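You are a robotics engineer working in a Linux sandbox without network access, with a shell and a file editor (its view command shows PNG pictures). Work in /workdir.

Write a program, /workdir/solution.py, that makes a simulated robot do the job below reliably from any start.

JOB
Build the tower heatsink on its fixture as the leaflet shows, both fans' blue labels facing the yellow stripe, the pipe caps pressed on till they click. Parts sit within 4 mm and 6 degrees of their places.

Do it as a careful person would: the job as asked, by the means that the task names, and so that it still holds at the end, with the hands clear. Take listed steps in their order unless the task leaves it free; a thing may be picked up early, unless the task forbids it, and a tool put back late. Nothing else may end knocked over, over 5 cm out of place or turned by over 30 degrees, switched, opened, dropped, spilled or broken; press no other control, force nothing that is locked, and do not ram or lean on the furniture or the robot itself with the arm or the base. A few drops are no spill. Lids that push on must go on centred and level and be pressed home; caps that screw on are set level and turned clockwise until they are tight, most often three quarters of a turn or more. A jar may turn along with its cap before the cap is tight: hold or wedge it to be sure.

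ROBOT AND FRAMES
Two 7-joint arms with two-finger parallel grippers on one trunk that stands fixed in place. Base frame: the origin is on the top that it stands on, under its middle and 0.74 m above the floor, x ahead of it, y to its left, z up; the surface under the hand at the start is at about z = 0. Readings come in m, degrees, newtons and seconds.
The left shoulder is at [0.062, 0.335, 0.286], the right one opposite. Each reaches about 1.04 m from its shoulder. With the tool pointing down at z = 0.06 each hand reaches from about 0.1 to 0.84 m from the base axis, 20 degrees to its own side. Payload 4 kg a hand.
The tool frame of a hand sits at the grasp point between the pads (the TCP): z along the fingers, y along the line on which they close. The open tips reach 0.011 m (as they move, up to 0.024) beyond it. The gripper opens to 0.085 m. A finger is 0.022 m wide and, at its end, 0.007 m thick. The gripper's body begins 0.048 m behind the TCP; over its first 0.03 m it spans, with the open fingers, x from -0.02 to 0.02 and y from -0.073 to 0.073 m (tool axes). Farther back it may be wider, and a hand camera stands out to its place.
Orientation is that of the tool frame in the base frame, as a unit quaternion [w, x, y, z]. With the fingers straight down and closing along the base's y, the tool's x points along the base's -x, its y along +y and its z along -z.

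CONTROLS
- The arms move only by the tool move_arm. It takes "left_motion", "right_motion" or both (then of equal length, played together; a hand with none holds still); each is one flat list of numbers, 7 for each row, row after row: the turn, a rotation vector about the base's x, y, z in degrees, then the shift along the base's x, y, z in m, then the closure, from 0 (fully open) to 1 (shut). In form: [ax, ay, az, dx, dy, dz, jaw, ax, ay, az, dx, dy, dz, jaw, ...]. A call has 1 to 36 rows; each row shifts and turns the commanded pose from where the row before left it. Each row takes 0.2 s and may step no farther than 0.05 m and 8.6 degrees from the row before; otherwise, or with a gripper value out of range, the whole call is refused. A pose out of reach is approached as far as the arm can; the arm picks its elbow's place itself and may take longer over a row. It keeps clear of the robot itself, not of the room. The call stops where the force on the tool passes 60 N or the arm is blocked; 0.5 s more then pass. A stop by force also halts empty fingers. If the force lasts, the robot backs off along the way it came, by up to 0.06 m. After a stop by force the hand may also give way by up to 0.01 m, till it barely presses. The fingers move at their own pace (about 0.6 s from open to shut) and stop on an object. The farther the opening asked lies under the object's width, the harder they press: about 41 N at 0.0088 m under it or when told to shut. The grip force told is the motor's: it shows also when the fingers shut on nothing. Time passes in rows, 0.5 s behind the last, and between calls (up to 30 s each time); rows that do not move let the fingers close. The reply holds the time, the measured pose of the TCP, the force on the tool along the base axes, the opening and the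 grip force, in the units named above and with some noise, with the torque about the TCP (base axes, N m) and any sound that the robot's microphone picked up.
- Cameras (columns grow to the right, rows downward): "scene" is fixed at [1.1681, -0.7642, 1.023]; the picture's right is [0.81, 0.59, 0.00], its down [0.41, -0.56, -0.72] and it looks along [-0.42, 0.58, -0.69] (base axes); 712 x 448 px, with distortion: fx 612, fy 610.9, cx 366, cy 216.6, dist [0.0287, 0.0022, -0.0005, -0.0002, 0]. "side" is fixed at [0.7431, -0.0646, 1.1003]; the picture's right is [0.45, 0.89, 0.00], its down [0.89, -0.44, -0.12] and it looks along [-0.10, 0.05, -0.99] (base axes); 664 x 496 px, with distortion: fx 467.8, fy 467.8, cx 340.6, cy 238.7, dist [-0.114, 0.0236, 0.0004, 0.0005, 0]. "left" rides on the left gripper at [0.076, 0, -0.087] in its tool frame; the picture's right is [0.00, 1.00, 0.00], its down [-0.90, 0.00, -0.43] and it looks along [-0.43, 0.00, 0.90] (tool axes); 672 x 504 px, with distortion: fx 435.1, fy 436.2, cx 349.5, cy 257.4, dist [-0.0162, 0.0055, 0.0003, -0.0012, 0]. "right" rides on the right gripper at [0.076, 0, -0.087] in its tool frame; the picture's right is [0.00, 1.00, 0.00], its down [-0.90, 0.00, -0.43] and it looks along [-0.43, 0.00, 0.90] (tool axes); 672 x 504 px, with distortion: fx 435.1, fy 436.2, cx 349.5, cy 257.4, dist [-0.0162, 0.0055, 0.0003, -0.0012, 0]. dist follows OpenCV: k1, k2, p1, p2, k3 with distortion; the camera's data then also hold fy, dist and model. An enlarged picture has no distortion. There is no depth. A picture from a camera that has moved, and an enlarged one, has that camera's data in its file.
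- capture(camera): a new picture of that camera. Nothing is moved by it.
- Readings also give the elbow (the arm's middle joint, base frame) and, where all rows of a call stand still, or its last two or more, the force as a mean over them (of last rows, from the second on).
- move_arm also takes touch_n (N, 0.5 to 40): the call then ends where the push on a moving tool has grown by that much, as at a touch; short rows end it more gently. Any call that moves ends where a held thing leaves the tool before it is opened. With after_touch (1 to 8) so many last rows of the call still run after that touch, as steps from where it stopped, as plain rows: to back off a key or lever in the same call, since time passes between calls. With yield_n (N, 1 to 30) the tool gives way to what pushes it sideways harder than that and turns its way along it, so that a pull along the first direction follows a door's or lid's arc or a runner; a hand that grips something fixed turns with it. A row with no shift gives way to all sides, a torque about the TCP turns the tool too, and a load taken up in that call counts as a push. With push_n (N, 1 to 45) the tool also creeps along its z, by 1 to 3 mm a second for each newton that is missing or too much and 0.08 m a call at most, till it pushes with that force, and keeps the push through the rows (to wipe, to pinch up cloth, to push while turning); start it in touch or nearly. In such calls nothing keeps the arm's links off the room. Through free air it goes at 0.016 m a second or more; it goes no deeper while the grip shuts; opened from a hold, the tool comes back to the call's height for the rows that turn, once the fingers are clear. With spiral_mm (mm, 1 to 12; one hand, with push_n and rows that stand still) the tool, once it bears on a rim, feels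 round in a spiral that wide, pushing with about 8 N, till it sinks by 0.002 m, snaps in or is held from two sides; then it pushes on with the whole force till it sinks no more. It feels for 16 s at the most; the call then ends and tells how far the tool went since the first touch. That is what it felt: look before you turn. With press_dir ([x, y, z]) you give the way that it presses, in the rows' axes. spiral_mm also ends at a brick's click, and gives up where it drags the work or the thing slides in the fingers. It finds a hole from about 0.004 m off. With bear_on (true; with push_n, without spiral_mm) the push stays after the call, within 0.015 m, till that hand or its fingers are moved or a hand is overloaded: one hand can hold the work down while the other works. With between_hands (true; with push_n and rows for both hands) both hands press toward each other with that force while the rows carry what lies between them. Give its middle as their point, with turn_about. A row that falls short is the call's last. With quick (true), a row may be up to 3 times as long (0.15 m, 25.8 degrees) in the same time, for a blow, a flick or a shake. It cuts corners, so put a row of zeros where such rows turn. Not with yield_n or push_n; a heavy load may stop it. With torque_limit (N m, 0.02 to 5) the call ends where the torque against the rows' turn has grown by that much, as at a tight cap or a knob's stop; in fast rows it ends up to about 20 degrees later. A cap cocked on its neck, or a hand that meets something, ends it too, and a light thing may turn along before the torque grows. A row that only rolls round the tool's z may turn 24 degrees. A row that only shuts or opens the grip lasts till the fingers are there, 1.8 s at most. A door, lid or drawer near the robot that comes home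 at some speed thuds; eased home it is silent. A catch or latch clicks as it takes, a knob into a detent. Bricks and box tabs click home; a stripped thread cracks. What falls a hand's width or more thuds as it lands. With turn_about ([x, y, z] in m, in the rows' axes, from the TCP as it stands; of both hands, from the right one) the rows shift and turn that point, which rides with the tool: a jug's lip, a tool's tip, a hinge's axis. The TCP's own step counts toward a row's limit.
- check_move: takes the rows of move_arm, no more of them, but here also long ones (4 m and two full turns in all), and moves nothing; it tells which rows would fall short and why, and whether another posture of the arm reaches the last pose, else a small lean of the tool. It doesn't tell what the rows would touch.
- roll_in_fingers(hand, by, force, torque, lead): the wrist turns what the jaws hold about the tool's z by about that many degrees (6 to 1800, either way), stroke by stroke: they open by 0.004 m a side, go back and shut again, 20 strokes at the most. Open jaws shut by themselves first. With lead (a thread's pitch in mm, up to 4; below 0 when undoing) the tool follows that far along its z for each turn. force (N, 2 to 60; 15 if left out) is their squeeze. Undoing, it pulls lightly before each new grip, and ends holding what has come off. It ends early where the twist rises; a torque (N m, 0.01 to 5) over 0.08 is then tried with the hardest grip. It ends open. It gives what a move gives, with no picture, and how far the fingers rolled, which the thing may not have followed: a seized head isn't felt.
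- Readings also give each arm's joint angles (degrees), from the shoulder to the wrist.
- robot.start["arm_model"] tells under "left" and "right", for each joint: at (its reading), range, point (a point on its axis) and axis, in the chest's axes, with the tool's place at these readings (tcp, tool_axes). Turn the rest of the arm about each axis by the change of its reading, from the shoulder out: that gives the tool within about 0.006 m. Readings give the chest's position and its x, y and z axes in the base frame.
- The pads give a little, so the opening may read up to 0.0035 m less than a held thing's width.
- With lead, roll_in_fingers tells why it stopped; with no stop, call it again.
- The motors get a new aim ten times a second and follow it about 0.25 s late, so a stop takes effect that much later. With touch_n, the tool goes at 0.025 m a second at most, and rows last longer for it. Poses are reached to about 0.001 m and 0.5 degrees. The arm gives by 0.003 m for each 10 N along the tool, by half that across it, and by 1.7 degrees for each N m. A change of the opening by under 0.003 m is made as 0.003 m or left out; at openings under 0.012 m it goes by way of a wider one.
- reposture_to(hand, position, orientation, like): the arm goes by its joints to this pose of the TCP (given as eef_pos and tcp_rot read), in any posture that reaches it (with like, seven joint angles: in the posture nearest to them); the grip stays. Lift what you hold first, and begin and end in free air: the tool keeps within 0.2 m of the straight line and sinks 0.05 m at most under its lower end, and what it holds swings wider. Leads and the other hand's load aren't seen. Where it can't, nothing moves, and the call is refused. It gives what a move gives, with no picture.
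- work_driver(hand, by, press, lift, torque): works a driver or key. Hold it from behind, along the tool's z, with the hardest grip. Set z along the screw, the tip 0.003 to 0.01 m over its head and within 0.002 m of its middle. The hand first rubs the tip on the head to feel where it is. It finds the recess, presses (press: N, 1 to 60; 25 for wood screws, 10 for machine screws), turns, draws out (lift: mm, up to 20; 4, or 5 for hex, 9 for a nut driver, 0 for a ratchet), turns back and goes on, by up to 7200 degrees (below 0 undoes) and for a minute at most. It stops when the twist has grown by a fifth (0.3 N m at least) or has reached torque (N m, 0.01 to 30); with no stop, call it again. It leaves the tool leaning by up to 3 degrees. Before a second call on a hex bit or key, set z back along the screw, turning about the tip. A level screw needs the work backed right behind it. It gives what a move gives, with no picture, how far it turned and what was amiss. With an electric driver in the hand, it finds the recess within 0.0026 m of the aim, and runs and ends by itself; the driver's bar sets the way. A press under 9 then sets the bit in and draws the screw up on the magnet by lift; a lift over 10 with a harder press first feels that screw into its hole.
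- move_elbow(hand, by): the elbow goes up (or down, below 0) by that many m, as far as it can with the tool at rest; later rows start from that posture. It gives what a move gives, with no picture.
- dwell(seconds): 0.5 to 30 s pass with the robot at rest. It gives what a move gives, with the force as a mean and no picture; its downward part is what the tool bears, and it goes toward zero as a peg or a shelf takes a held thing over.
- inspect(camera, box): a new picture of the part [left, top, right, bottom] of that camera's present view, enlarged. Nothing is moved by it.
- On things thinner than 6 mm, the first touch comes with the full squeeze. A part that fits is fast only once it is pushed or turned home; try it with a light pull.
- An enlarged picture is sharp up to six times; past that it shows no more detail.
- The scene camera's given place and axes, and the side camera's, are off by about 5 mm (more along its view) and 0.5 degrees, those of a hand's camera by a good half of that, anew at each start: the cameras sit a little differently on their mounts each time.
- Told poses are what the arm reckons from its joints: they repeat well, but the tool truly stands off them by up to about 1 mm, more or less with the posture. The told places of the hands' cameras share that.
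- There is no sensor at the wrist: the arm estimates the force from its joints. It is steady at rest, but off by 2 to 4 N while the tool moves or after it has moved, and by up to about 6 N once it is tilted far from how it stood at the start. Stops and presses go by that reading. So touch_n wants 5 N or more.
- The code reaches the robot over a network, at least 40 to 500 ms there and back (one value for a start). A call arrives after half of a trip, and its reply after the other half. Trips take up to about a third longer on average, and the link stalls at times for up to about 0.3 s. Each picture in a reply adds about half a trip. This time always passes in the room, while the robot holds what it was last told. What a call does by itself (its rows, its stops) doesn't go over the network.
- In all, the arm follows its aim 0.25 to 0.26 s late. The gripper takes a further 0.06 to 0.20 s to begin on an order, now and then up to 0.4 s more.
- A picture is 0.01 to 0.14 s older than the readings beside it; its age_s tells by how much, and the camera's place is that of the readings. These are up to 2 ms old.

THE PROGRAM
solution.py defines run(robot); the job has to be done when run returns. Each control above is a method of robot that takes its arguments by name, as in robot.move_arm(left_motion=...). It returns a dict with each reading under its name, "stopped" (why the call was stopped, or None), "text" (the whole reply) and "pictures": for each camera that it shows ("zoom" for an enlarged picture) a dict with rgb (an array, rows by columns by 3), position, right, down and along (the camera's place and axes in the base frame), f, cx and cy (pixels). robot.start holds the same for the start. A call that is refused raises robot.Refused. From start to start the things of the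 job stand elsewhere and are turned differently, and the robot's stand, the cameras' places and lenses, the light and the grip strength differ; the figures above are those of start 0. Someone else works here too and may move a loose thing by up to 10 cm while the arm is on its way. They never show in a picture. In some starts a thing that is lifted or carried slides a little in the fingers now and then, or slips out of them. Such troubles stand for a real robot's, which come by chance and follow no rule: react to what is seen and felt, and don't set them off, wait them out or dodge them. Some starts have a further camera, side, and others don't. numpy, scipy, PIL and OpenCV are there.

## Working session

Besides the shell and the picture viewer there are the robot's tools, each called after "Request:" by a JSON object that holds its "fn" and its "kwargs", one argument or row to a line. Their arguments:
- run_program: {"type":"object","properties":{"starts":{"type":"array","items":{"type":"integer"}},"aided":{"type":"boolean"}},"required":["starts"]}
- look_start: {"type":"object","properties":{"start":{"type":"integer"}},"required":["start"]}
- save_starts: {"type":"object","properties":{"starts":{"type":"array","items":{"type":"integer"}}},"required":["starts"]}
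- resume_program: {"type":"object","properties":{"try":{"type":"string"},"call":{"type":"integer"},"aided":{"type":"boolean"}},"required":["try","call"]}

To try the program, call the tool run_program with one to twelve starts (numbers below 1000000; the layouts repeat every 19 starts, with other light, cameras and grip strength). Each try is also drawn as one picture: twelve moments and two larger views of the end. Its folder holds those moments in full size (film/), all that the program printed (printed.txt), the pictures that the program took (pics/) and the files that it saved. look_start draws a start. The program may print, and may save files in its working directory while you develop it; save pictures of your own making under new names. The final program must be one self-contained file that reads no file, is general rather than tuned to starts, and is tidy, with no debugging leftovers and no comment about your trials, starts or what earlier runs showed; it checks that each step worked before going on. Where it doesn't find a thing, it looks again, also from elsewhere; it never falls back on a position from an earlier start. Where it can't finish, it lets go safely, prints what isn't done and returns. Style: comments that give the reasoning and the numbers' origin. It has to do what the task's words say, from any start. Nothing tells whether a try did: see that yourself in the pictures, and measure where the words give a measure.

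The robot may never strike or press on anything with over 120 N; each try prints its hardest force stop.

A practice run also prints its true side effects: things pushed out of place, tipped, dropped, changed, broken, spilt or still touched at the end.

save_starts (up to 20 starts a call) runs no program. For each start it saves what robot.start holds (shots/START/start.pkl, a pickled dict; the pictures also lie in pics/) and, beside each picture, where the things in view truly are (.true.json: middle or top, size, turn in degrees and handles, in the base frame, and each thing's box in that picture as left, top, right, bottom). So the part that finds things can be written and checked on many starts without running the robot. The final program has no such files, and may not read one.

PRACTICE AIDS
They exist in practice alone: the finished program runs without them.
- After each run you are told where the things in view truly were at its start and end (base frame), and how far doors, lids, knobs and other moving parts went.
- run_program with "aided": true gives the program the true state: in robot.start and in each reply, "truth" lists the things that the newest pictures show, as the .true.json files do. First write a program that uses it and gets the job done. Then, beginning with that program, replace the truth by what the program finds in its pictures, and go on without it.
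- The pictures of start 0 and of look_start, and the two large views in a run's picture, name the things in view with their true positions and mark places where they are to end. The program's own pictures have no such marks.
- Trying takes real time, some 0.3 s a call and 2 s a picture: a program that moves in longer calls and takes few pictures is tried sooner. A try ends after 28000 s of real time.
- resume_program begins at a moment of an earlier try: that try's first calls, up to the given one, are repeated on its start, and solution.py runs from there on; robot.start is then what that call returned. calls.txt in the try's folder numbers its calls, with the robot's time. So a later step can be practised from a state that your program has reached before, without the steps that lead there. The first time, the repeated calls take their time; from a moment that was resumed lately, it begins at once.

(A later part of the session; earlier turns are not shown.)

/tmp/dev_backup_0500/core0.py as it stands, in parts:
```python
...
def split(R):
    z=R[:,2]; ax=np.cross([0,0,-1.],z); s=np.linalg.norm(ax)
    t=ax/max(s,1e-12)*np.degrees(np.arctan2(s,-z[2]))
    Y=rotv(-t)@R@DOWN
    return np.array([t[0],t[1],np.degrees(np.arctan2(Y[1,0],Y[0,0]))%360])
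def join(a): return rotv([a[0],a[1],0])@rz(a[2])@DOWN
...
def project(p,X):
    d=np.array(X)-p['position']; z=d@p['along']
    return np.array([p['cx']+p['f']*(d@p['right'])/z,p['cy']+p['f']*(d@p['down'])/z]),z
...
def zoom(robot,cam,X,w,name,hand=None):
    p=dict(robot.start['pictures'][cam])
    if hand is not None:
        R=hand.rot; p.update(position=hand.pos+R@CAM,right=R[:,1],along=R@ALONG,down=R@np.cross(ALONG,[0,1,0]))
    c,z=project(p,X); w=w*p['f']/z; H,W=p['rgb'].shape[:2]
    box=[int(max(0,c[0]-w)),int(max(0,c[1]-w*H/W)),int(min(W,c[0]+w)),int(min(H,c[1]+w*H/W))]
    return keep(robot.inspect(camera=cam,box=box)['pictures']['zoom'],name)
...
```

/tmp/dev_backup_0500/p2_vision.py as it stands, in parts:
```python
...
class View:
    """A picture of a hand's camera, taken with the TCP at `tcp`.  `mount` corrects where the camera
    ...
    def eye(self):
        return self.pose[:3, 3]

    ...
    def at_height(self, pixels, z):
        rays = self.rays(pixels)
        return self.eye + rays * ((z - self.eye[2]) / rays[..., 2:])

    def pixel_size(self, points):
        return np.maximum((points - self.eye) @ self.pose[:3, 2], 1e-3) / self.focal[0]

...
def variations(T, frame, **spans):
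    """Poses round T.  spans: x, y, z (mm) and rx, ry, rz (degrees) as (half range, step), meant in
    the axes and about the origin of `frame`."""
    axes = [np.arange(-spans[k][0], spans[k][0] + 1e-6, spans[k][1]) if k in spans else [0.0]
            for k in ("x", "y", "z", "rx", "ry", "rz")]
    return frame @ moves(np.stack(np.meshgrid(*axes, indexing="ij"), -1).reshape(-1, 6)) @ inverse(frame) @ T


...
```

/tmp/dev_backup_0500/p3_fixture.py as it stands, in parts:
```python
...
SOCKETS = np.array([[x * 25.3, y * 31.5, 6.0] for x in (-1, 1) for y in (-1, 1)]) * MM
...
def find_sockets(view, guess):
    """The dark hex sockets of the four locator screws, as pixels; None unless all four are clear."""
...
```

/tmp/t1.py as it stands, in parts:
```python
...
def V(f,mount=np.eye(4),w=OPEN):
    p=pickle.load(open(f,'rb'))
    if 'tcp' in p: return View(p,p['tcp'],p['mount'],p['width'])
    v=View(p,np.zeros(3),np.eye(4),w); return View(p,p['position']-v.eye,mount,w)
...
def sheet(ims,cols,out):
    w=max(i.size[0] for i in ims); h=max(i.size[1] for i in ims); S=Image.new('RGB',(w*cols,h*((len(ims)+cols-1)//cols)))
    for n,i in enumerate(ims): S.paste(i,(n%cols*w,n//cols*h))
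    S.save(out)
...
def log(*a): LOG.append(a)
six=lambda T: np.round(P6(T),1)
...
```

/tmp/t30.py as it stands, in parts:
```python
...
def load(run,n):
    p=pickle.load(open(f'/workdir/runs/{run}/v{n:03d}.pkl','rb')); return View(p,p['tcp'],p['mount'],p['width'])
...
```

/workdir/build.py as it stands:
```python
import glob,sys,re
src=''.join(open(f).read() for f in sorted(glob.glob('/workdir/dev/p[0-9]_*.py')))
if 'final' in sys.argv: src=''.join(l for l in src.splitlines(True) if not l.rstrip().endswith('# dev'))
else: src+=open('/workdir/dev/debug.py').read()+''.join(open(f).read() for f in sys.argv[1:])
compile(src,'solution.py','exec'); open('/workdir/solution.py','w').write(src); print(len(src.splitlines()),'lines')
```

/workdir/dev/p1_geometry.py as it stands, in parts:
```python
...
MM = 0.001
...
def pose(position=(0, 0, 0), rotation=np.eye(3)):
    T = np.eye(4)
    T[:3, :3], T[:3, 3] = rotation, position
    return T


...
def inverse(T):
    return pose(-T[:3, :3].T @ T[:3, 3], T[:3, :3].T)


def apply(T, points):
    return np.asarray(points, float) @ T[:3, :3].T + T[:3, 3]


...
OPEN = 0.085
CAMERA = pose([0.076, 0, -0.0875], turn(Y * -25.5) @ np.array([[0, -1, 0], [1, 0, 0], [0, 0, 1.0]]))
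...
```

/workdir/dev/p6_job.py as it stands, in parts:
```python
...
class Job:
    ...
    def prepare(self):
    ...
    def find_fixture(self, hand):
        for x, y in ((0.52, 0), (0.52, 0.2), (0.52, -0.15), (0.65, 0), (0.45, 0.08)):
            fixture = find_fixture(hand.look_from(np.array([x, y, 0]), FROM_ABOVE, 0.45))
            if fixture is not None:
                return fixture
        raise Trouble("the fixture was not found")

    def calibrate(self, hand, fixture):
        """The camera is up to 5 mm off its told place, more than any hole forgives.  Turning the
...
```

View /tmp/o.png

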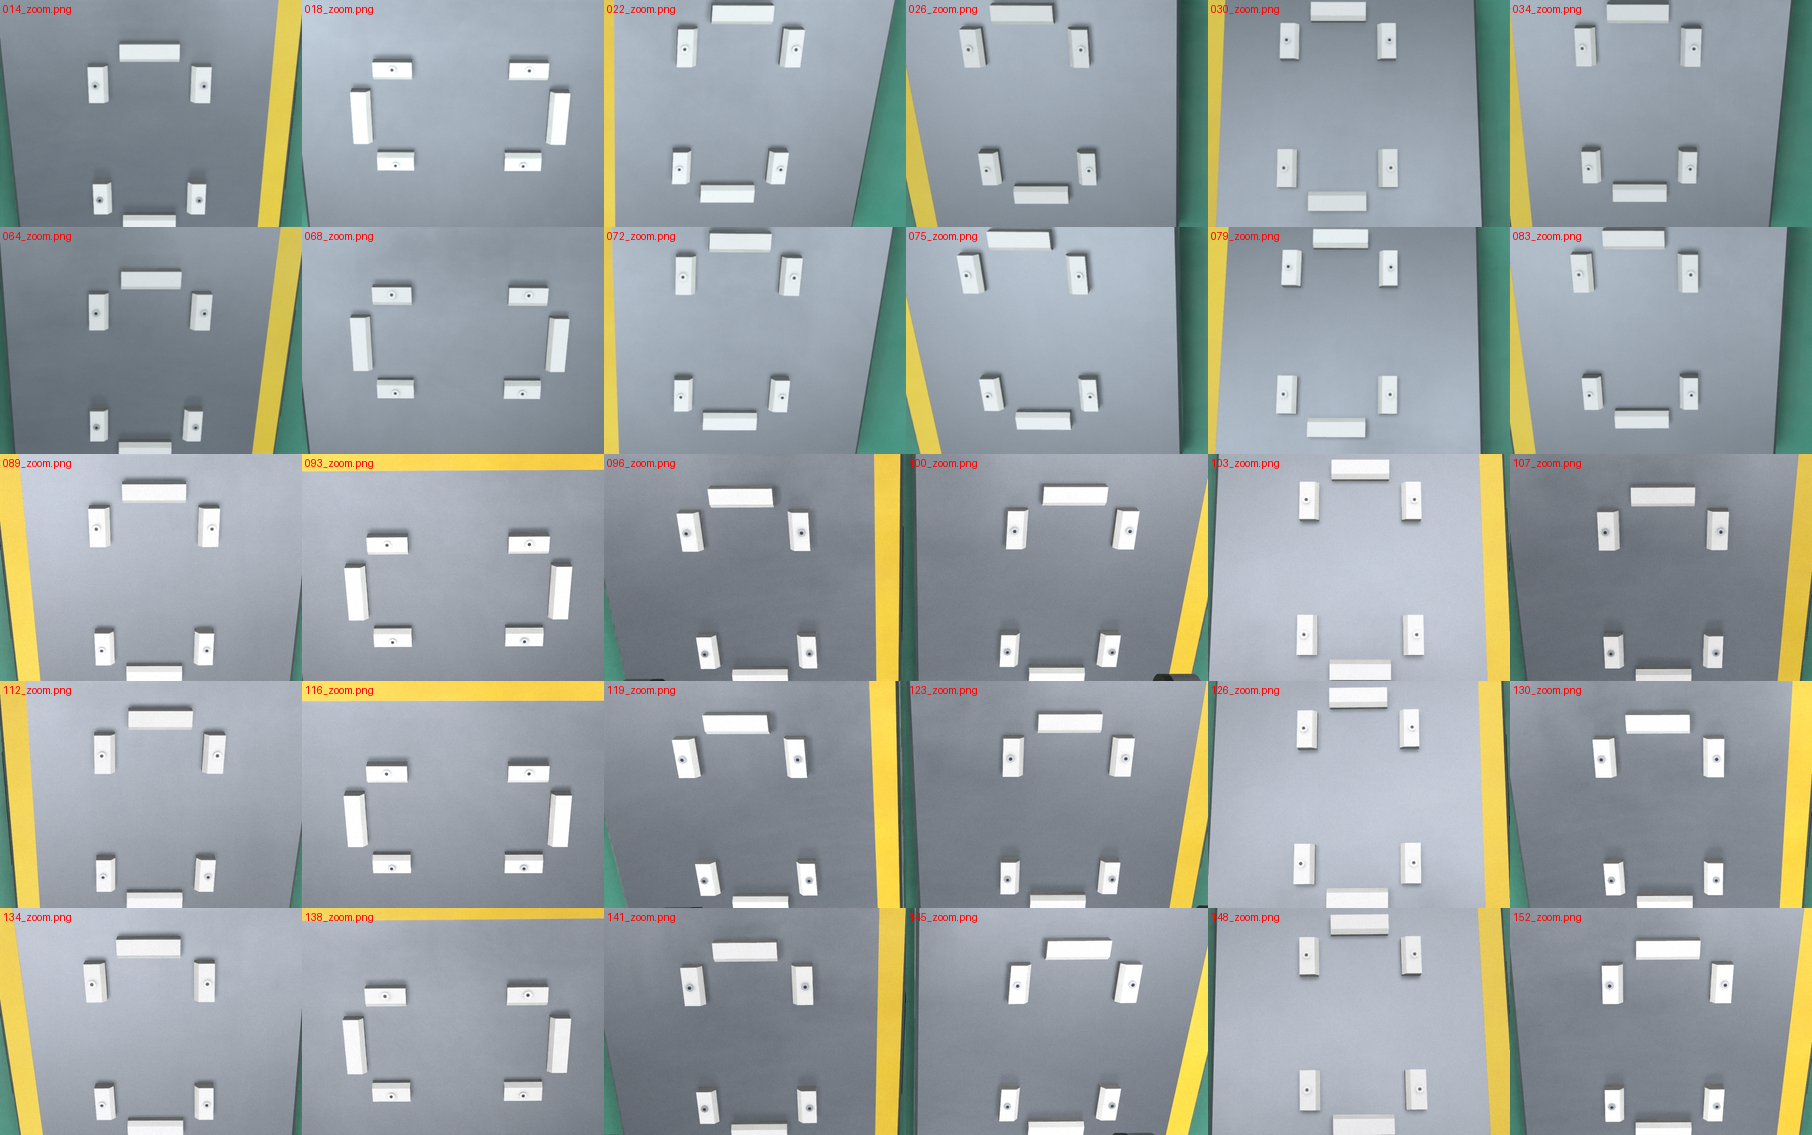

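```bash
cd /workdir && cat > /tmp/c166.py <<'EOF'
exec(open('/tmp/t1.py').read())
import json
def VP(f,mount=np.eye(4)):
    p=json.load(open(f[:-4]+'.json')); p={k:(np.array(v) if isinstance(v,list) else v) for k,v in p.items()}; p['rgb']=np.array(Image.open(f).convert('RGB'))
    v=View(p,np.zeros(3),np.eye(4),OPEN); return View(p,p['position']-v.eye,mount,OPEN)
d='runs/088_start166/pics/'
fx=find_fixture(VP(d+'010_left.png')); print('first',six(fx))
Zs=sorted(glob.glob(d+'*zoom.png'))
if __name__=='__main__':
  for hand in (0,1):
    res=[]
    for r in range(3):
        s=[]
        for f in Zs[hand*18+r*6:][:6]:
            v=VP(f); px=find_sockets(v,fx)
            if px is not None:
                s.append((v,px)); print('   ',f[-12:],np.round((v.at_height(px,fx[2,3]+.006)-apply(fx,SOCKETS))[:,:2].ravel()*1e3,1))
            else: print('   ',f[-12:],None)
        if len(s)>=5:
            res.append(calibrate(s,fx)); print(hand,r,len(s),six(res[-1][0]),six(res[-1][1]),res[-1][2])
    if res: fx=min(res,key=lambda r:r[2])[1]
EOF
python3 /tmp/c166.py; grep -h "^cal" runs/0[3-8]*/log.txt | awk '{print $NF}' | sort -n | tail -12
```

```text
first [498.4   5.9  18.    0.    0.    0.1]
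    014_zoom.png [ -2.6 -11.1  -2.3 -10.9  -2.5 -11.1  -2.2 -10.9]
    018_zoom.png [-1.4 -0.3 -1.5 -0.1 -1.2 -0.5 -1.2 -0.3]
    022_zoom.png [ 9.3 -1.6  9.4 -1.4  9.2 -1.6  9.3 -1.3]
    026_zoom.png [ 9.5 -1.6  9.7 -1.2  9.8 -1.7 10.2 -1.1]
    030_zoom.png [ 9.8 -2.5  9.7 -3.   9.4 -2.6  9.4 -3. ]
    034_zoom.png [ 9.4 -1.6  9.6 -1.2  9.5 -1.6  9.8 -1.1]
0 0 6 [ 3.6 -2.4 -2.6  0.2  0.4  0. ] [502.   -0.3  19.6   0.    0.    0. ] 0.0724257226727001
    039_zoom.png [ -2.5 -10.9  -2.1 -10.6  -2.3 -10.9  -2.  -10.7]
    043_zoom.png [-1.2 -0.3 -1.4 -0.2 -1.1 -0.5 -1.1 -0.4]
    047_zoom.png [ 9.3 -1.4  9.4 -1.2  9.2 -1.4  9.4 -1.1]
    051_zoom.png [ 9.5 -1.5  9.8 -1.2  9.8 -1.6 10.1 -1.2]
    055_zoom.png [ 9.7 -2.2  9.6 -2.8  9.2 -2.3  9.2 -2.7]
    059_zoom.png [ 9.2 -1.6  9.4 -1.3  9.3 -1.6  9.5 -1.1]
0 1 6 [ 3.3 -2.8 -2.1  0.2  0.5 -0. ] [502.1  -0.2  19.2   0.    0.    0.1] 0.0754380717161932
    064_zoom.png [ -2.5 -11.1  -2.2 -10.9  -2.5 -11.1  -2.2 -11. ]
    068_zoom.png [-1.2 -0.4 -1.3 -0.2 -1.1 -0.6 -1.  -0.5]
    072_zoom.png [ 9.4 -1.3  9.5 -1.   9.4 -1.3  9.6 -0.8]
    075_zoom.png [ 9.8 -1.5 10.1 -1.  10.2 -1.5 10.6 -0.8]
    079_zoom.png [ 9.3 -2.3  9.3 -2.9  9.  -2.4  8.9 -2.9]
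    083_zoom.png [ 9.7 -1.4  9.9 -1.1  9.9 -1.5 10.2 -0.9]
0 2 6 [ 2.4 -2.1 -2.8  0.3  0.7 -0. ] [502.1  -0.2  19.7   0.    0.    0.1] 0.1272820126839405
    089_zoom.png [-2.4  1.5 -2.8  0.8 -3.   1.7 -3.3  1. ]
    093_zoom.png [-3.  -1.3 -3.3 -2.  -3.5 -1.  -3.8 -1.7]
    096_zoom.png [ 0.6 -2.   0.2 -2.8 -0.  -1.7 -0.4 -2.6]
    100_zoom.png [-0.9 -1.4 -1.3 -2.2 -1.5 -1.1 -1.8 -1.9]
    103_zoom.png [-0.6 -1.9 -0.9 -2.9 -1.5 -1.7 -1.7 -2.7]
    107_zoom.png [-0.5 -1.7 -0.8 -2.5 -1.1 -1.4 -1.4 -2.2]
1 0 6 [ 1.1 -1.8 -3.6 -0.  -0.4  0.3] [500.1  -0.7  19.1   0.    0.   -0. ] 0.11407314288523912
    112_zoom.png [-2.3  1.5 -2.7  0.9 -2.8  1.7 -3.2  1. ]
    116_zoom.png [-2.8 -1.4 -3.  -2.1 -3.3 -1.2 -3.6 -1.8]
    119_zoom.png [ 0.8 -2.1  0.4 -2.9  0.2 -1.8 -0.2 -2.6]
    123_zoom.png [-0.7 -1.6 -1.  -2.4 -1.3 -1.4 -1.6 -2.2]
    126_zoom.png [-0.4 -2.2 -0.6 -3.2 -1.2 -2.1 -1.4 -3. ]
    130_zoom.png [ 0.  -1.8 -0.3 -2.6 -0.6 -1.6 -0.9 -2.3]
1 1 6 [ 0.7 -2.3 -3.2 -0.1 -0.4  0.2] [500.1  -0.7  18.8   0.    0.    0. ] 0.13451655108107274
    134_zoom.png [-2.7  1.6 -3.   0.9 -3.3  1.8 -3.6  1.1]
    138_zoom.png [-3.3 -1.2 -3.6 -1.8 -3.8 -0.9 -4.1 -1.6]
    141_zoom.png [ 0.4 -2.  -0.  -2.8 -0.3 -1.7 -0.7 -2.5]
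    145_zoom.png None
    148_zoom.png [-1.  -2.1 -1.2 -3.  -1.8 -1.9 -2.  -2.8]
    152_zoom.png [-0.3 -1.5 -0.7 -2.3 -0.9 -1.3 -1.3 -2.1]
1 2 5 [ 0.3 -2.  -3.2  0.  -0.3  0.4] [500.1  -0.7  18.6   0.    0.   -0.1] 0.13600129926901408
0.165
0.17
0.188
0.189
0.201
0.208
0.212
0.213
0.236
0.262
0.307
0.315
```

Request:
{"fn": "save_starts", "kwargs": {
  "starts": [166]
}}

```text
shots/166: start.pkl, pics/000_scene.true.json, pics/000_right.true.json, pics/000_left.true.json, pics/000_side.true.json
```

```bash
cd /workdir && sed -n 1,30p runs/088_start166/calls.txt | cut -c1-200; cat runs/088_start166/pics/000_left.json; echo; cat runs/088_start166/pics/000_right.json; echo; cat runs/088_start166/pics/010_left.json; echo; cat runs/088_start166/printed.txt
```

```text
1 1.5 s move_arm
2 2.7 s move_arm
3 10.8 s reposture_to
4 12.4 s move_arm
5 13.9 s move_arm
6 22.7 s reposture_to
7 26.8 s move_arm
8 27.1 s capture
9 33.8 s move_arm
10 36.0 s move_arm
11 36.2 s inspect
12 41.6 s move_arm
13 43.8 s move_arm
14 44.1 s inspect
15 49.4 s move_arm
16 51.6 s move_arm
17 51.9 s inspect
18 54.4 s move_arm
19 56.6 s move_arm
20 56.8 s inspect
21 60.0 s move_arm
22 62.3 s move_arm
23 62.6 s inspect
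24 65.8 s move_arm
25 67.9 s move_arm
26 68.1 s inspect
27 76.3 s move_arm
28 77.9 s move_arm
29 80.1 s move_arm
30 80.4 s inspect
{"position": [0.3592, 0.1523, 0.4105], "right": [-0.0, 1.0, 0.002], "down": [0.9024, -0.0008, 0.4309], "along": [0.4309, 0.0019, -0.9024], "f": 435.1, "cx": 349.5, "cy": 257.4, "fy": 436.2, "dist": [-0.0162, 0.0055, 0.0003, -0.0012, 0], "model": "radial", "age_s": 0.113}
{"position": [0.4586, -0.3849, 0.3803], "right": [-0.0008, 1.0, 0.0009], "down": [0.9029, 0.0003, 0.4298], "along": [0.4297, 0.0013, -0.9029], "f": 435.1, "cx": 349.5, "cy": 257.4, "fy": 436.2, "dist": [-0.0162, 0.0055, 0.0003, -0.0012, 0], "model": "radial", "age_s": 0.117}
{"position": [0.5262, -0.001, 0.4507], "right": [0.0028, -1.0, -0.0057], "down": [-1.0, -0.0028, 0.0095], "along": [-0.0095, 0.0057, -1.0], "f": 435.1, "cx": 349.5, "cy": 257.4, "fy": 436.2, "dist": [-0.0162, 0.0055, 0.0003, -0.0012, 0], "model": "radial", "age_s": 0.088}
Not finished: the right camera could not be calibrated on the fixture.  Not built in: base block, heat pipe, heat pipe, heat pipe, heat pipe, spring bracket, fan cradle, fin pack, fin pack, fin pack, fin pack, fin pack, fan, fan, top cover, pipe cap, pipe cap, pipe cap, pipe cap
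```

```bash
cd /workdir && cat > /tmp/c166b.py <<'EOF'
exec(open('/tmp/t1.py').read())
for f in sorted(glob.glob('shots/*/start.pkl'),key=lambda f:int(f.split('/')[1])):
    s=pickle.load(open(f,'rb')); out=[f.split('/')[1]]
    for h in ('left','right'):
        T=pose(s[h+'_eef_pos'],Rotation.from_quat(np.roll(s[h+'_tcp_rot'],-1)).as_matrix())
        p=s['pictures'][h]; C=pose(p['position'],np.stack([p['right'],p['down'],p['along']],1))
        out+=[six(inverse(T@CAMERA)@C),p['f'],p['rgb'].shape[:2],s[h+'_gripper_width']]
    print(*out)
EOF
python3 /tmp/c166b.py; python3 - <<'EOF'
import pickle
s=pickle.load(open('/workdir/shots/166/start.pkl','rb')); print(s['text'][:1500])
EOF
```

```text
0 [-0.2  1.6  0.6 -0.   0.  -0.1] 435.1 (504, 672) 0.0851 [-0.4  0.5  0.2  0.  -0.1 -0. ] 435.1 (504, 672) 0.0851
1 [-1.5 -0.2 -0.3  0.1 -0.1  0. ] 435.1 (504, 672) 0.0852 [-0.6 -0.4 -0.1  0.2 -0.1  0.1] 435.1 (504, 672) 0.0852
2 [ 1.5 -1.  -0.6  0.  -0.1  0.1] 435.1 (504, 672) 0.0851 [ 0.7 -0.4 -0.1  0.1 -0.1  0.1] 435.1 (504, 672) 0.0851
3 [-1.4 -1.2 -0.9  0.   0.   0. ] 435.1 (504, 672) 0.0852 [-0.1 -1.1 -0.3  0.1 -0.  -0. ] 435.1 (504, 672) 0.0852
4 [ 2.  -0.5 -0.4  0.1  0.1 -0. ] 435.1 (504, 672) 0.0852 [ 0.9  0.   0.2  0.1  0.1 -0. ] 435.1 (504, 672) 0.0852
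5 [-2.2  0.1 -0.2 -0.   0.   0.1] 435.1 (504, 672) 0.0853 [-0.5 -0.5 -0.1  0.1 -0.   0. ] 435.1 (504, 672) 0.0853
6 [-0.9 -1.2 -0.5  0.  -0.   0.1] 435.1 (504, 672) 0.0852 [-0.1 -1.  -0.5 -0.  -0.   0.1] 435.1 (504, 672) 0.0852
7 [-1.8  0.3 -0.3  0.   0.  -0. ] 435.1 (504, 672) 0.0852 [-0.8 -0.6 -0.4  0.   0.   0. ] 435.1 (504, 672) 0.0852
8 [ 1.6  0.6  0.   0.1  0.1 -0. ] 435.1 (504, 672) 0.0851 [ 0.8  0.   0.1  0.1 -0.  -0.1] 435.1 (504, 672) 0.0851
9 [ 1.6  0.8 -0.1  0.1 -0.  -0. ] 435.1 (504, 672) 0.085 [ 0.3  0.1  0.3 -0.   0.   0. ] 435.1 (504, 672) 0.085
10 [-0.4  1.   0.7  0.1  0.   0. ] 435.1 (504, 672) 0.0851 [-0.7  0.4  0.1  0.1  0.  -0. ] 435.1 (504, 672) 0.0851
11 [ 1.5  0.8  0.3  0.1 -0.1  0. ] 435.1 (504, 672) 0.0853 [-0.1  0.3  0.3  0.1 -0.1  0. ] 435.1 (504, 672) 0.0853
12 [-1.3 -1.2 -0.9  0.  -0.1  0. ] 435.1 (504, 672) 0.0853 [-0.1 -1.2 -0.8 -0.  -0.  -0.1] 435.1 (504, 672) 0.0853
13 [ 1.4 -0.4 -0.2 -0.1 -0.  -0. ] 435.1 (504, 672) 0.0852 [ 0.4  0.1  0.2 -0.1  0.  -0. ] 435.1 (504, 672) 0.0852
14 [ 1.3 -0.9 -0.5 -0.  -0.   0.1] 435.1 (504, 672) 0.0851 [ 0.8 -0.3  0.1  0.  -0.   0.1] 435.1 (504, 672) 0.0851
15 [-0.4  0.9  0.2  0.   0.  -0. ] 435.1 (504, 672) 0.0851 [-0.8 -0.3  0.1  0.   0.  -0. ] 435.1 (504, 672) 0.0851
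16 [-0.4  1.6  0.4  0.1 -0.1  0. ] 435.1 (504, 672) 0.0851 [-0.5  0.3  0.1  0.2 -0.   0.1] 435.1 (504, 672) 0.0851
17 [ 1.4 -1.  -0.8  0.  -0.  -0.1] 435.1 (504, 672) 0.0853 [ 0.7 -0.2 -0.3 -0.1  0.1 -0. ] 435.1 (504, 672) 0.0853
18 [-0.4  1.3  0.4  0.1 -0.   0.1] 435.1 (504, 672) 0.0851 [-0.8  0.3  0.1  0.1  0.   0.1] 435.1 (504, 672) 0.0851
166 [-1.   1.1  0.6  0.1  0.1  0. ] 435.1 (504, 672) 0.0853 [-0.6  0.1  0.3  0.   0.1 -0. ] 435.1 (504, 672) 0.0853
time: 0.0
left_eef_pos: [0.4341, 0.1533, 0.3232]
left_tcp_rot: [0.001, 0.0, 1.0, 0.0]
left_force: [0.0, 0.0, 0.0]
left_moment: [0.0, 0.0, 0.0]
left_gripper_width: 0.0853
left_finger_force: 0.1
left_joint angles: [-1.2, 18.0, -36.4, 85.7, 10.8, 79.8, 144.2]
left_elbow: [0.186, 0.3391, 0.6871]
right_eef_pos: [0.5344, -0.3843, 0.293]
right_tcp_rot: [0.0, 0.0, 1.0, 0.0]
right_force: [0.0, 0.0, 0.0]
right_moment: [0.0, 0.0, 0.0]
right_gripper_width: 0.0853
right_finger_force: 0.1
right_joint angles: [26.0, 30.0, 54.6, 80.0, -24.3, 82.2, -151.9]
right_elbow: [0.257, -0.2432, 0.648]
chest position: [0.0002, 0.0002, 0.2858]
chest axes: [[1.0, 0.0004, 0.0], [-0.0004, 1.0, 0.0], [0.0, 0.0, 1.0]]
```

```bash
cd /workdir && cat > /tmp/onlycal.py <<'EOF'


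def run(robot):
    if any(n not in robot.start.get("pictures", {}) for n in ("left", "right")):
        robot.start["pictures"] = {n: robot.capture(camera=n)["pictures"][n] for n in ("left", "right")}
    job = Job(robot)
    try:
        job.prepare()
    except Trouble as t:
        print(t)
    print("".join(l for l in open("log.txt") if l.startswith("cal")))
EOF
python3 build.py /tmp/onlycal.py
```

```text
1630 lines
```

Request:
{"fn": "resume_program", "kwargs": {
  "try": "088_start166",
  "call": 1
}}

```text
start 166: the program ran to its end; ended at 308 s after 124 calls; force stops 0; side effects: none; picture: runs/090_start166/film.png
truly, at the start (base frame, m): base block middle [0.585, -0.195, 0.018], turned 90.0 degrees; spring bracket middle [0.51, -0.195, 0.021], turned 90.0 degrees; fan cradle middle [0.395, -0.19, 0.021], turned 90.0 degrees; tower fan middle [0.57, 0.35, 0.046], turned 90.0 degrees; tower fan middle [0.485, 0.35, 0.046], turned 90.0 degrees; fin pack middle [0.581, 0.19, 0.013], turned 90.0 degrees; fin pack middle [0.507, 0.19, 0.013], turned 90.0 degrees; fin pack middle [0.433, 0.19, 0.013], turned 90.0 degrees; fin pack middle [0.359, 0.19, 0.013], turned 90.0 degrees; fin pack middle [0.385, 0.35, 0.013], turned 90.0 degrees; top cover middle [0.41, -0.35, 0.015], turned 90.0 degrees; short heat pipe middle [0.52, -0.41, 0.082], turned 90.0 degrees; short heat pipe middle [0.52, -0.37, 0.082], turned 90.0 degrees; short heat pipe middle [0.52, -0.33, 0.082], turned 90.0 degrees; short heat pipe middle [0.52, -0.29, 0.082], turned 90.0 degrees; pipe cap middle [0.585, -0.41, 0.017], turned 90.0 degrees
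truly, at the end (base frame, m): base block middle [0.585, -0.195, 0.018], turned 90.0 degrees; spring bracket middle [0.51, -0.195, 0.021], turned 90.0 degrees; fan cradle middle [0.395, -0.19, 0.021], turned 90.0 degrees; tower fan middle [0.57, 0.35, 0.046], turned 90.0 degrees; tower fan middle [0.485, 0.35, 0.046], turned 90.0 degrees; fin pack middle [0.581, 0.19, 0.013], turned 90.0 degrees; fin pack middle [0.507, 0.19, 0.013], turned 90.0 degrees; fin pack middle [0.433, 0.19, 0.013], turned 90.0 degrees; fin pack middle [0.359, 0.19, 0.013], turned 90.0 degrees; fin pack middle [0.385, 0.35, 0.013], turned 90.0 degrees; top cover middle [0.41, -0.35, 0.015], turned 90.0 degrees; short heat pipe middle [0.52, -0.41, 0.082], turned 90.0 degrees; short heat pipe middle [0.52, -0.37, 0.082], turned 90.0 degrees; short heat pipe middle [0.52, -0.33, 0.082], turned 90.0 degrees; short heat pipe middle [0.52, -0.29, 0.082], turned 90.0 degrees; pipe cap middle [0.585, -0.41, 0.017], turned 90.0 degrees
the right camera could not be calibrated on the fixture
cal left 5 [  2.3 -10.4  13.    0.2   0.7  -0.1] [500.6   0.4   2.    0.    0.    0.3] 0.85
cal left 5 [ 2.6 -9.7 12.8  0.3  0.6 -0.2] [500.6   0.4   2.3   0.    0.    0.3] 0.44
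cal left 6 [-0.9 -8.9 12.2  0.1  1.5  0. ] [499.2   2.2   3.    0.    0.    0.3] 2.167
cal right 6 [-1.2 -2.5 -2.1  0.1  0.1  1.8] [499.6   0.5  16.4   0.    0.   -1.4] 1.752
cal right 5 [ 1.1  2.7  2.2  2.2 -0.4  3.4] [499.6   1.1   4.2   0.    0.   -3.3] 2.02
cal right 5 [ 2.3 -2.8  2.5  0.8 -0.8  2.9] [496.2  -1.5  -0.7   0.    0.   -2.8] 1.159
```

```bash
cd /workdir && cat > /tmp/c166c.py <<'EOF'
exec(open('/tmp/t1.py').read())
fs=sorted(glob.glob('runs/090_start166/v*.pkl'))
fx=find_fixture(V(fs[0])); print('first',six(fx))
ims=[]
for f in fs[1:19]:
    v=V(f); px=find_sockets(v,fx)
    print(f[-8:],None if px is None else np.round((v.at_height(px,fx[2,3]+.006)-apply(fx,SOCKETS))[:,:2].ravel()*1e3,1))
    I=Image.fromarray(v.rgb.astype(np.uint8)); D=ImageDraw.Draw(I)
    for u,w in v.project(apply(fx,SOCKETS)): D.ellipse([u-5,w-5,u+5,w+5],outline=(0,0,255),width=2)
    for u,w in ([] if px is None else px): D.ellipse([u-8,w-8,u+8,w+8],outline=(255,0,0),width=2)
    ims.append(I.resize((336,252)))
sheet(ims,6,'/tmp/o.png')
EOF
python3 /tmp/c166c.py
```

```text
first [496.1   9.   18.    0.    0.    0.2]
v002.pkl None
v003.pkl [-0.7 -2.8 -0.7 -2.7 -0.6 -3.1 -0.5 -3.1]
v004.pkl [10.3 -3.5 10.6 -3.4 10.1 -3.6 10.5 -3.4]
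v005.pkl [10.6 -3.9 11.  -3.6 10.8 -4.  11.3 -3.5]
v006.pkl [9.  6.6 9.  5.2 7.9 6.4 7.7 5.1]
v007.pkl [10.4 -3.6  6.8 -4.7 10.5 -3.7 10.9 -3.3]
v008.pkl None
v009.pkl [-0.7 -2.7 -0.7 -2.6 -0.6 -3.  -0.5 -2.9]
v010.pkl [10.2 -3.4 10.4 -3.3 10.1 -3.5 10.3 -3.3]
v011.pkl [10.3 -3.9 10.7 -3.6 10.5 -4.1 11.  -3.6]
v012.pkl [9.8 6.4 9.8 5.1 8.7 6.3 8.7 5. ]
v013.pkl [10.2 -3.8 10.5 -3.6 10.2 -4.  10.6 -3.7]
v014.pkl [-3.3 -2.3 -3.2 -3.  -5.6 -1.7 -5.4 -3.2]
v015.pkl [-0.6 -2.8 -0.5 -2.7 -0.5 -3.1 -0.3 -3.1]
v016.pkl [10.2 -3.6 10.5 -3.4 10.2 -3.7 10.5 -3.4]
v017.pkl [10.6 -3.7 11.1 -3.3 10.9 -3.9 11.5 -3.4]
v018.pkl [8.8 6.2 9.1 4.9 7.8 6.1 8.  4.8]
v019.pkl [10.2 -3.6 10.6 -3.2 10.4 -3.7 10.8 -3.2]
```

View /tmp/o.png

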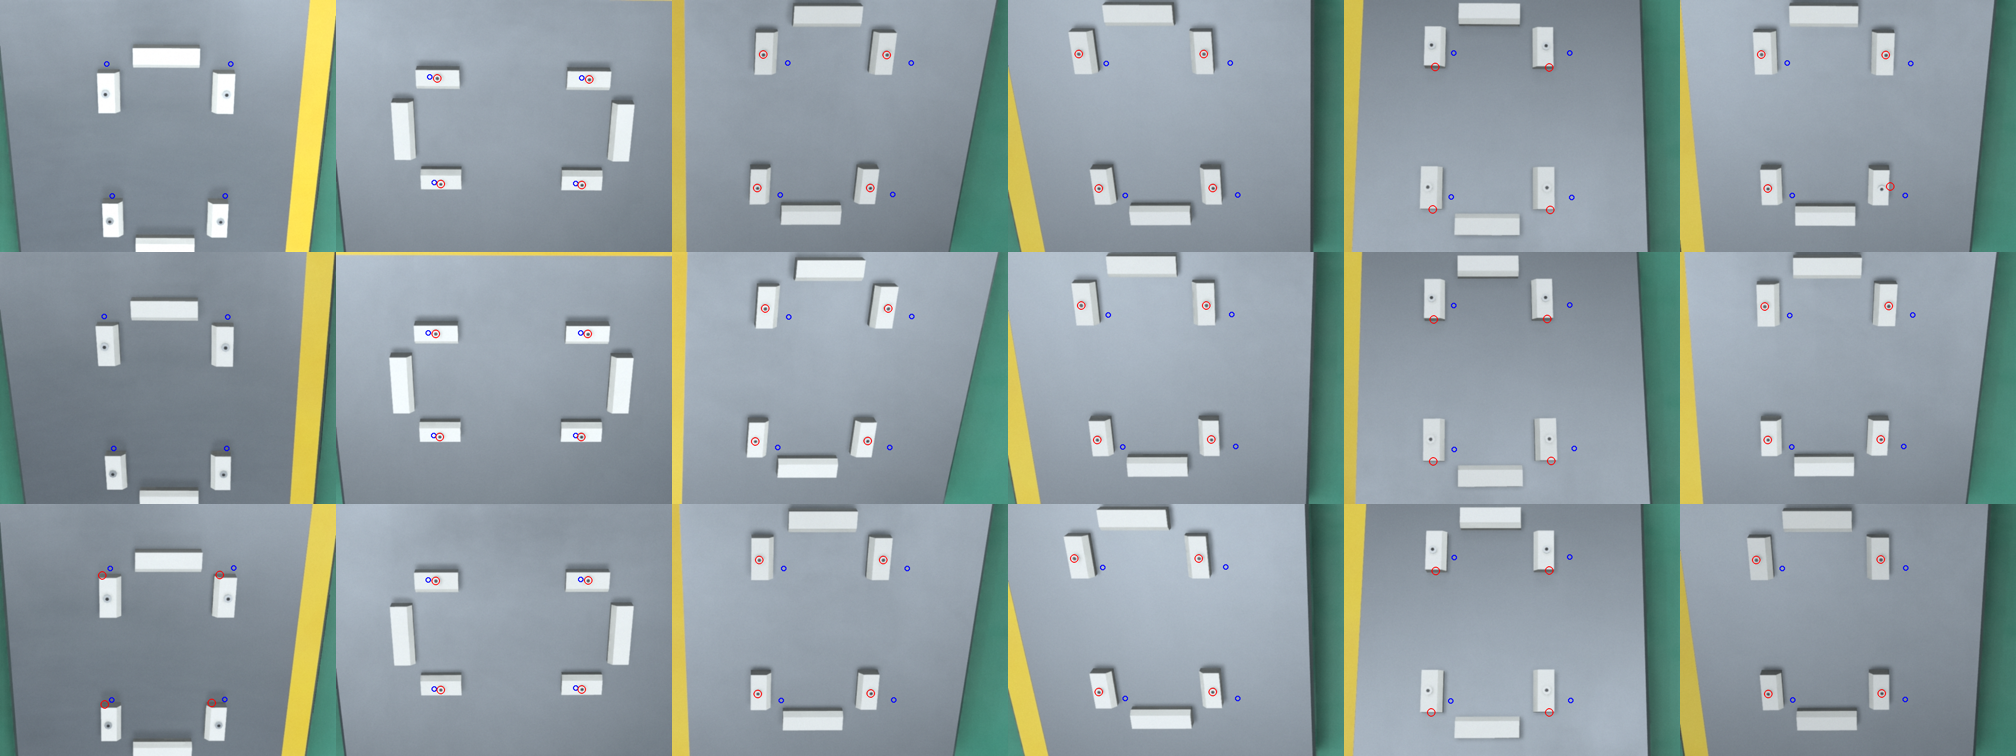

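```bash
cd /workdir && cat > /tmp/c166d.py <<'EOF'
exec(open('/tmp/t1.py').read())
def measures(view,guess):
    radius = 0.85 * MM / view.pixel_size(guess[:3, 3])
    grey = view.rgb.mean(-1)
    old = ndimage.gaussian_filter(ndimage.grey_closing(grey, size=int(3 * radius) | 1) - grey, radius / 2)
    g=ndimage.gaussian_filter(grey,radius/3)
    n=int(2*radius)+1
    rr=np.hypot(*np.mgrid[-n:n+1,-n:n+1])
    new=np.maximum(ndimage.minimum_filter(g,footprint=np.abs(rr-1.9*radius)<0.5)-g,0)
    return old,new
runs=[d for d in sorted(glob.glob('runs/*_start*')) if os.path.exists(d+'/v013.pkl') and os.path.exists(d+'/log.txt') and 'cal left' in open(d+'/log.txt').read()]
seen={}
for d in runs: seen[d.split('start')[1]]=d
print(len(seen))
part=int(sys.argv[1])
for d in list(seen.values())[part::2]:
    fs=sorted(glob.glob(d+'/v0*.pkl'))[:13]
    try: fx=find_fixture(V(fs[0]))
    except Exception as e: print(d,e); continue
    if fx is None: print(d,'nofix'); continue
    poses = variations(fx, fx, x=(21, 0.6), y=(21, 0.6), z=(6, 3), rz=(2, 1))
    points = SOCKETS @ poses[:, :3, :3].transpose(0, 2, 1) + poses[:, None, :3, 3]
    rows=[]
    for f in fs[1:]:
        v=V(f); pixels=v.project(points); row=[]
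        for m in measures(v,fx):
            found = ndimage.map_coordinates(m, [pixels[..., 1], pixels[..., 0]], order=1)
            sc=np.log(found+1).sum(1); b=sc.argmax()
            far=np.linalg.norm(pixels.mean(1)-pixels[b].mean(0),axis=1)*v.pixel_size(fx[:3,3])>0.003
            b2=np.where(far,sc,-1).argmax()
            row+=[found[b].min(),np.exp(sc[b]/4),np.exp(sc[b2]/4),found[b2].min(),np.abs((v.at_height(pixels[b],.024)-apply(fx,SOCKETS)).mean(0)[:2]).max()*1e3]
        rows.append(row)
    r=np.array(rows)
    print(d[5:],'old min %.0f ratio %.1f falsemin %.0f off %.1f | new min %.0f ratio %.1f falsemin %.1f off %.1f'%(r[:,0].min(),(r[:,1]/r[:,2]).min(),r[:,3].max(),r[:,4].max(),r[:,5].min(),(r[:,6]/r[:,7]).min(),r[:,8].max(),r[:,9].max()),flush=True)
EOF
(timeout 550 python3 /tmp/c166d.py 0 > /tmp/a0.txt & timeout 550 python3 /tmp/c166d.py 1 > /tmp/a1.txt; wait); cat /tmp/a0.txt /tmp/a1.txt
```

```text
67
034_start16 old min 80 ratio 2.8 falsemin 25 off 3.1 | new min 81 ratio 34.4 falsemin 0.0 off 3.1
013_start8 old min 82 ratio 2.4 falsemin 29 off 8.1 | new min 61 ratio 48.1 falsemin 0.0 off 8.1
026_start1 old min 71 ratio 2.0 falsemin 33 off 3.6 | new min 54 ratio 43.0 falsemin 0.0 off 3.6
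038_start11 old min 76 ratio 2.2 falsemin 31 off 4.2 | new min 79 ratio 34.4 falsemin 0.0 off 4.2
034_start2 old min 69 ratio 2.4 falsemin 23 off 4.2 | new min 63 ratio 37.0 falsemin 0.0 off 4.2
026_start5 old min 65 ratio 2.0 falsemin 32 off 3.0 | new min 49 ratio 31.7 falsemin 0.0 off 3.0
038_start7 old min 61 ratio 2.4 falsemin 24 off 5.4 | new min 43 ratio 42.3 falsemin 0.0 off 5.4
026_start14 old min 70 ratio 1.9 falsemin 27 off 3.1 | new min 61 ratio 36.5 falsemin 0.0 off 3.1
065_start102 old min 78 ratio 1.6 falsemin 40 off 5.0 | new min 86 ratio 48.7 falsemin 0.0 off 5.0
065_start104 old min 69 ratio 2.4 falsemin 32 off 6.6 | new min 62 ratio 43.6 falsemin 0.0 off 6.6
065_start106 old min 66 ratio 3.1 falsemin 19 off 7.7 | new min 67 ratio 44.9 falsemin 0.0 off 7.7
065_start108 old min 58 ratio 1.8 falsemin 31 off 3.0 | new min 47 ratio 35.7 falsemin 0.0 off 3.0
065_start110 old min 67 ratio 1.7 falsemin 32 off 3.6 | new min 68 ratio 31.5 falsemin 0.0 off 3.6
027_start18 old min 70 ratio 2.1 falsemin 32 off 5.7 | new min 61 ratio 36.4 falsemin 0.0 off 5.7
075_start112 old min 63 ratio 2.7 falsemin 38 off 4.4 | new min 51 ratio 35.0 falsemin 0.0 off 4.2
075_start114 old min 80 ratio 2.4 falsemin 34 off 6.9 | new min 43 ratio 29.3 falsemin 0.0 off 6.9
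075_start116 old min 66 ratio 1.7 falsemin 39 off 2.7 | new min 70 ratio 45.9 falsemin 0.0 off 2.7
075_start118 old min 78 ratio 2.5 falsemin 24 off 4.9 | new min 78 ratio 37.6 falsemin 0.0 off 4.9
081_start120 old min 83 ratio 2.2 falsemin 28 off 7.2 | new min 82 ratio 46.3 falsemin 0.0 off 7.2
081_start122 old min 74 ratio 2.3 falsemin 29 off 10.5 | new min 51 ratio 35.7 falsemin 0.0 off 10.5
081_start124 old min 70 ratio 2.6 falsemin 25 off 9.0 | new min 72 ratio 47.3 falsemin 0.0 off 9.0
081_start126 old min 73 ratio 2.5 falsemin 27 off 2.7 | new min 32 ratio 31.2 falsemin 0.0 off 2.7
081_start128 old min 76 ratio 2.7 falsemin 26 off 2.6 | new min 64 ratio 33.4 falsemin 0.0 off 2.6
047_start130 old min 69 ratio 2.3 falsemin 31 off 6.2 | new min 55 ratio 37.1 falsemin 0.0 off 6.2
047_start132 old min 72 ratio 2.5 falsemin 23 off 5.4 | new min 70 ratio 48.1 falsemin 0.0 off 5.4
047_start134 old min 66 ratio 2.2 falsemin 31 off 7.8 | new min 63 ratio 47.0 falsemin 0.0 off 7.8
055_start136 old min 72 ratio 1.8 falsemin 32 off 5.2 | new min 57 ratio 29.6 falsemin 0.0 off 5.2
055_start138 old min 78 ratio 2.1 falsemin 26 off 6.6 | new min 61 ratio 44.5 falsemin 0.0 off 6.6
055_start140 old min 71 ratio 2.0 falsemin 33 off 4.2 | new min 70 ratio 42.1 falsemin 0.0 off 4.2
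055_start142 old min 77 ratio 3.1 falsemin 23 off 5.4 | new min 85 ratio 52.8 falsemin 0.0 off 5.4
055_start144 old min 62 ratio 2.1 falsemin 25 off 7.5 | new min 65 ratio 33.6 falsemin 0.0 off 7.5
055_start146 old min 90 ratio 3.0 falsemin 28 off 4.5 | new min 75 ratio 47.8 falsemin 0.0 off 4.5
060_start156 old min 93 ratio 3.0 falsemin 29 off 5.0 | new min 98 ratio 42.3 falsemin 0.0 off 5.0
090_start166 old min 61 ratio 2.0 falsemin 21 off 13.8 | new min 34 ratio 37.1 falsemin 0.0 off 13.8
67
041_start3 old min 61 ratio 2.1 falsemin 23 off 4.8 | new min 55 ratio 32.8 falsemin 0.0 off 4.8
014_start0 old min 74 ratio 2.2 falsemin 23 off 6.0 | new min 77 ratio 49.2 falsemin 0.0 off 6.0
014_start10 old min 70 ratio 2.1 falsemin 31 off 2.1 | new min 50 ratio 48.9 falsemin 0.0 off 2.1
016_start13 old min 63 ratio 2.6 falsemin 24 off 6.9 | new min 58 ratio 39.4 falsemin 0.0 off 7.2
040_start4 old min 65 ratio 2.5 falsemin 25 off 3.0 | new min 61 ratio 43.7 falsemin 0.0 off 3.0
016_start6 old min 77 ratio 2.4 falsemin 25 off 7.8 | new min 49 ratio 25.9 falsemin 0.0 off 7.8
041_start9 old min 55 ratio 1.5 falsemin 29 off 4.9 | new min 57 ratio 39.2 falsemin 0.0 off 4.9
065_start101 old min 77 ratio 2.1 falsemin 34 off 3.0 | new min 81 ratio 55.9 falsemin 0.5 off 3.3
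065_start103 old min 74 ratio 2.3 falsemin 25 off 6.0 | new min 72 ratio 30.0 falsemin 0.0 off 6.0
065_start105 old min 75 ratio 2.1 falsemin 24 off 3.3 | new min 72 ratio 48.2 falsemin 0.0 off 3.3
065_start107 old min 62 ratio 2.2 falsemin 40 off 6.8 | new min 22 ratio 16.7 falsemin 0.0 off 7.4
065_start109 old min 85 ratio 2.3 falsemin 26 off 6.6 | new min 64 ratio 39.7 falsemin 0.0 off 6.6
027_start17 old min 79 ratio 2.2 falsemin 26 off 7.5 | new min 86 ratio 30.1 falsemin 0.0 off 7.5
075_start111 old min 63 ratio 2.1 falsemin 36 off 3.9 | new min 68 ratio 42.0 falsemin 0.0 off 3.9
075_start113 old min 72 ratio 2.5 falsemin 24 off 5.5 | new min 70 ratio 46.1 falsemin 0.0 off 5.5
075_start115 old min 64 ratio 1.9 falsemin 32 off 4.8 | new min 35 ratio 26.9 falsemin 0.0 off 4.8
075_start117 old min 68 ratio 2.1 falsemin 28 off 4.2 | new min 44 ratio 40.5 falsemin 0.0 off 4.2
081_start119 old min 73 ratio 2.3 falsemin 36 off 5.1 | new min 77 ratio 48.6 falsemin 0.0 off 5.1
081_start121 old min 85 ratio 2.3 falsemin 29 off 3.3 | new min 71 ratio 39.7 falsemin 0.0 off 3.3
081_start123 old min 72 ratio 2.8 falsemin 25 off 5.4 | new min 40 ratio 32.9 falsemin 0.0 off 5.4
081_start125 old min 70 ratio 2.8 falsemin 29 off 5.7 | new min 74 ratio 47.6 falsemin 0.0 off 6.0
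081_start127 old min 45 ratio 1.2 falsemin 32 off 5.1 | new min 56 ratio 40.6 falsemin 0.0 off 5.1
047_start129 old min 58 ratio 2.1 falsemin 24 off 3.0 | new min 30 ratio 32.4 falsemin 0.0 off 3.0
047_start131 old min 65 ratio 2.2 falsemin 29 off 4.0 | new min 61 ratio 32.9 falsemin 0.1 off 4.0
047_start133 old min 78 ratio 2.1 falsemin 27 off 4.4 | new min 83 ratio 55.3 falsemin 0.0 off 4.4
055_start135 old min 62 ratio 2.2 falsemin 26 off 5.4 | new min 36 ratio 42.4 falsemin 0.0 off 5.4
055_start137 old min 79 ratio 2.3 falsemin 33 off 5.5 | new min 73 ratio 34.9 falsemin 0.0 off 5.5
055_start139 old min 67 ratio 1.9 falsemin 22 off 7.2 | new min 61 ratio 40.2 falsemin 0.0 off 7.2
055_start141 old min 81 ratio 2.1 falsemin 26 off 5.7 | new min 73 ratio 50.9 falsemin 0.0 off 5.7
055_start143 old min 57 ratio 2.4 falsemin 24 off 9.6 | new min 23 ratio 18.1 falsemin 0.0 off 9.6
055_start145 old min 74 ratio 1.8 falsemin 28 off 6.5 | new min 81 ratio 32.8 falsemin 0.0 off 6.5
060_start147 old min 69 ratio 2.3 falsemin 28 off 4.2 | new min 43 ratio 43.5 falsemin 0.0 off 4.2
060_start157 old min 78 ratio 3.0 falsemin 24 off 9.0 | new min 69 ratio 42.5 falsemin 0.0 off 9.0
```

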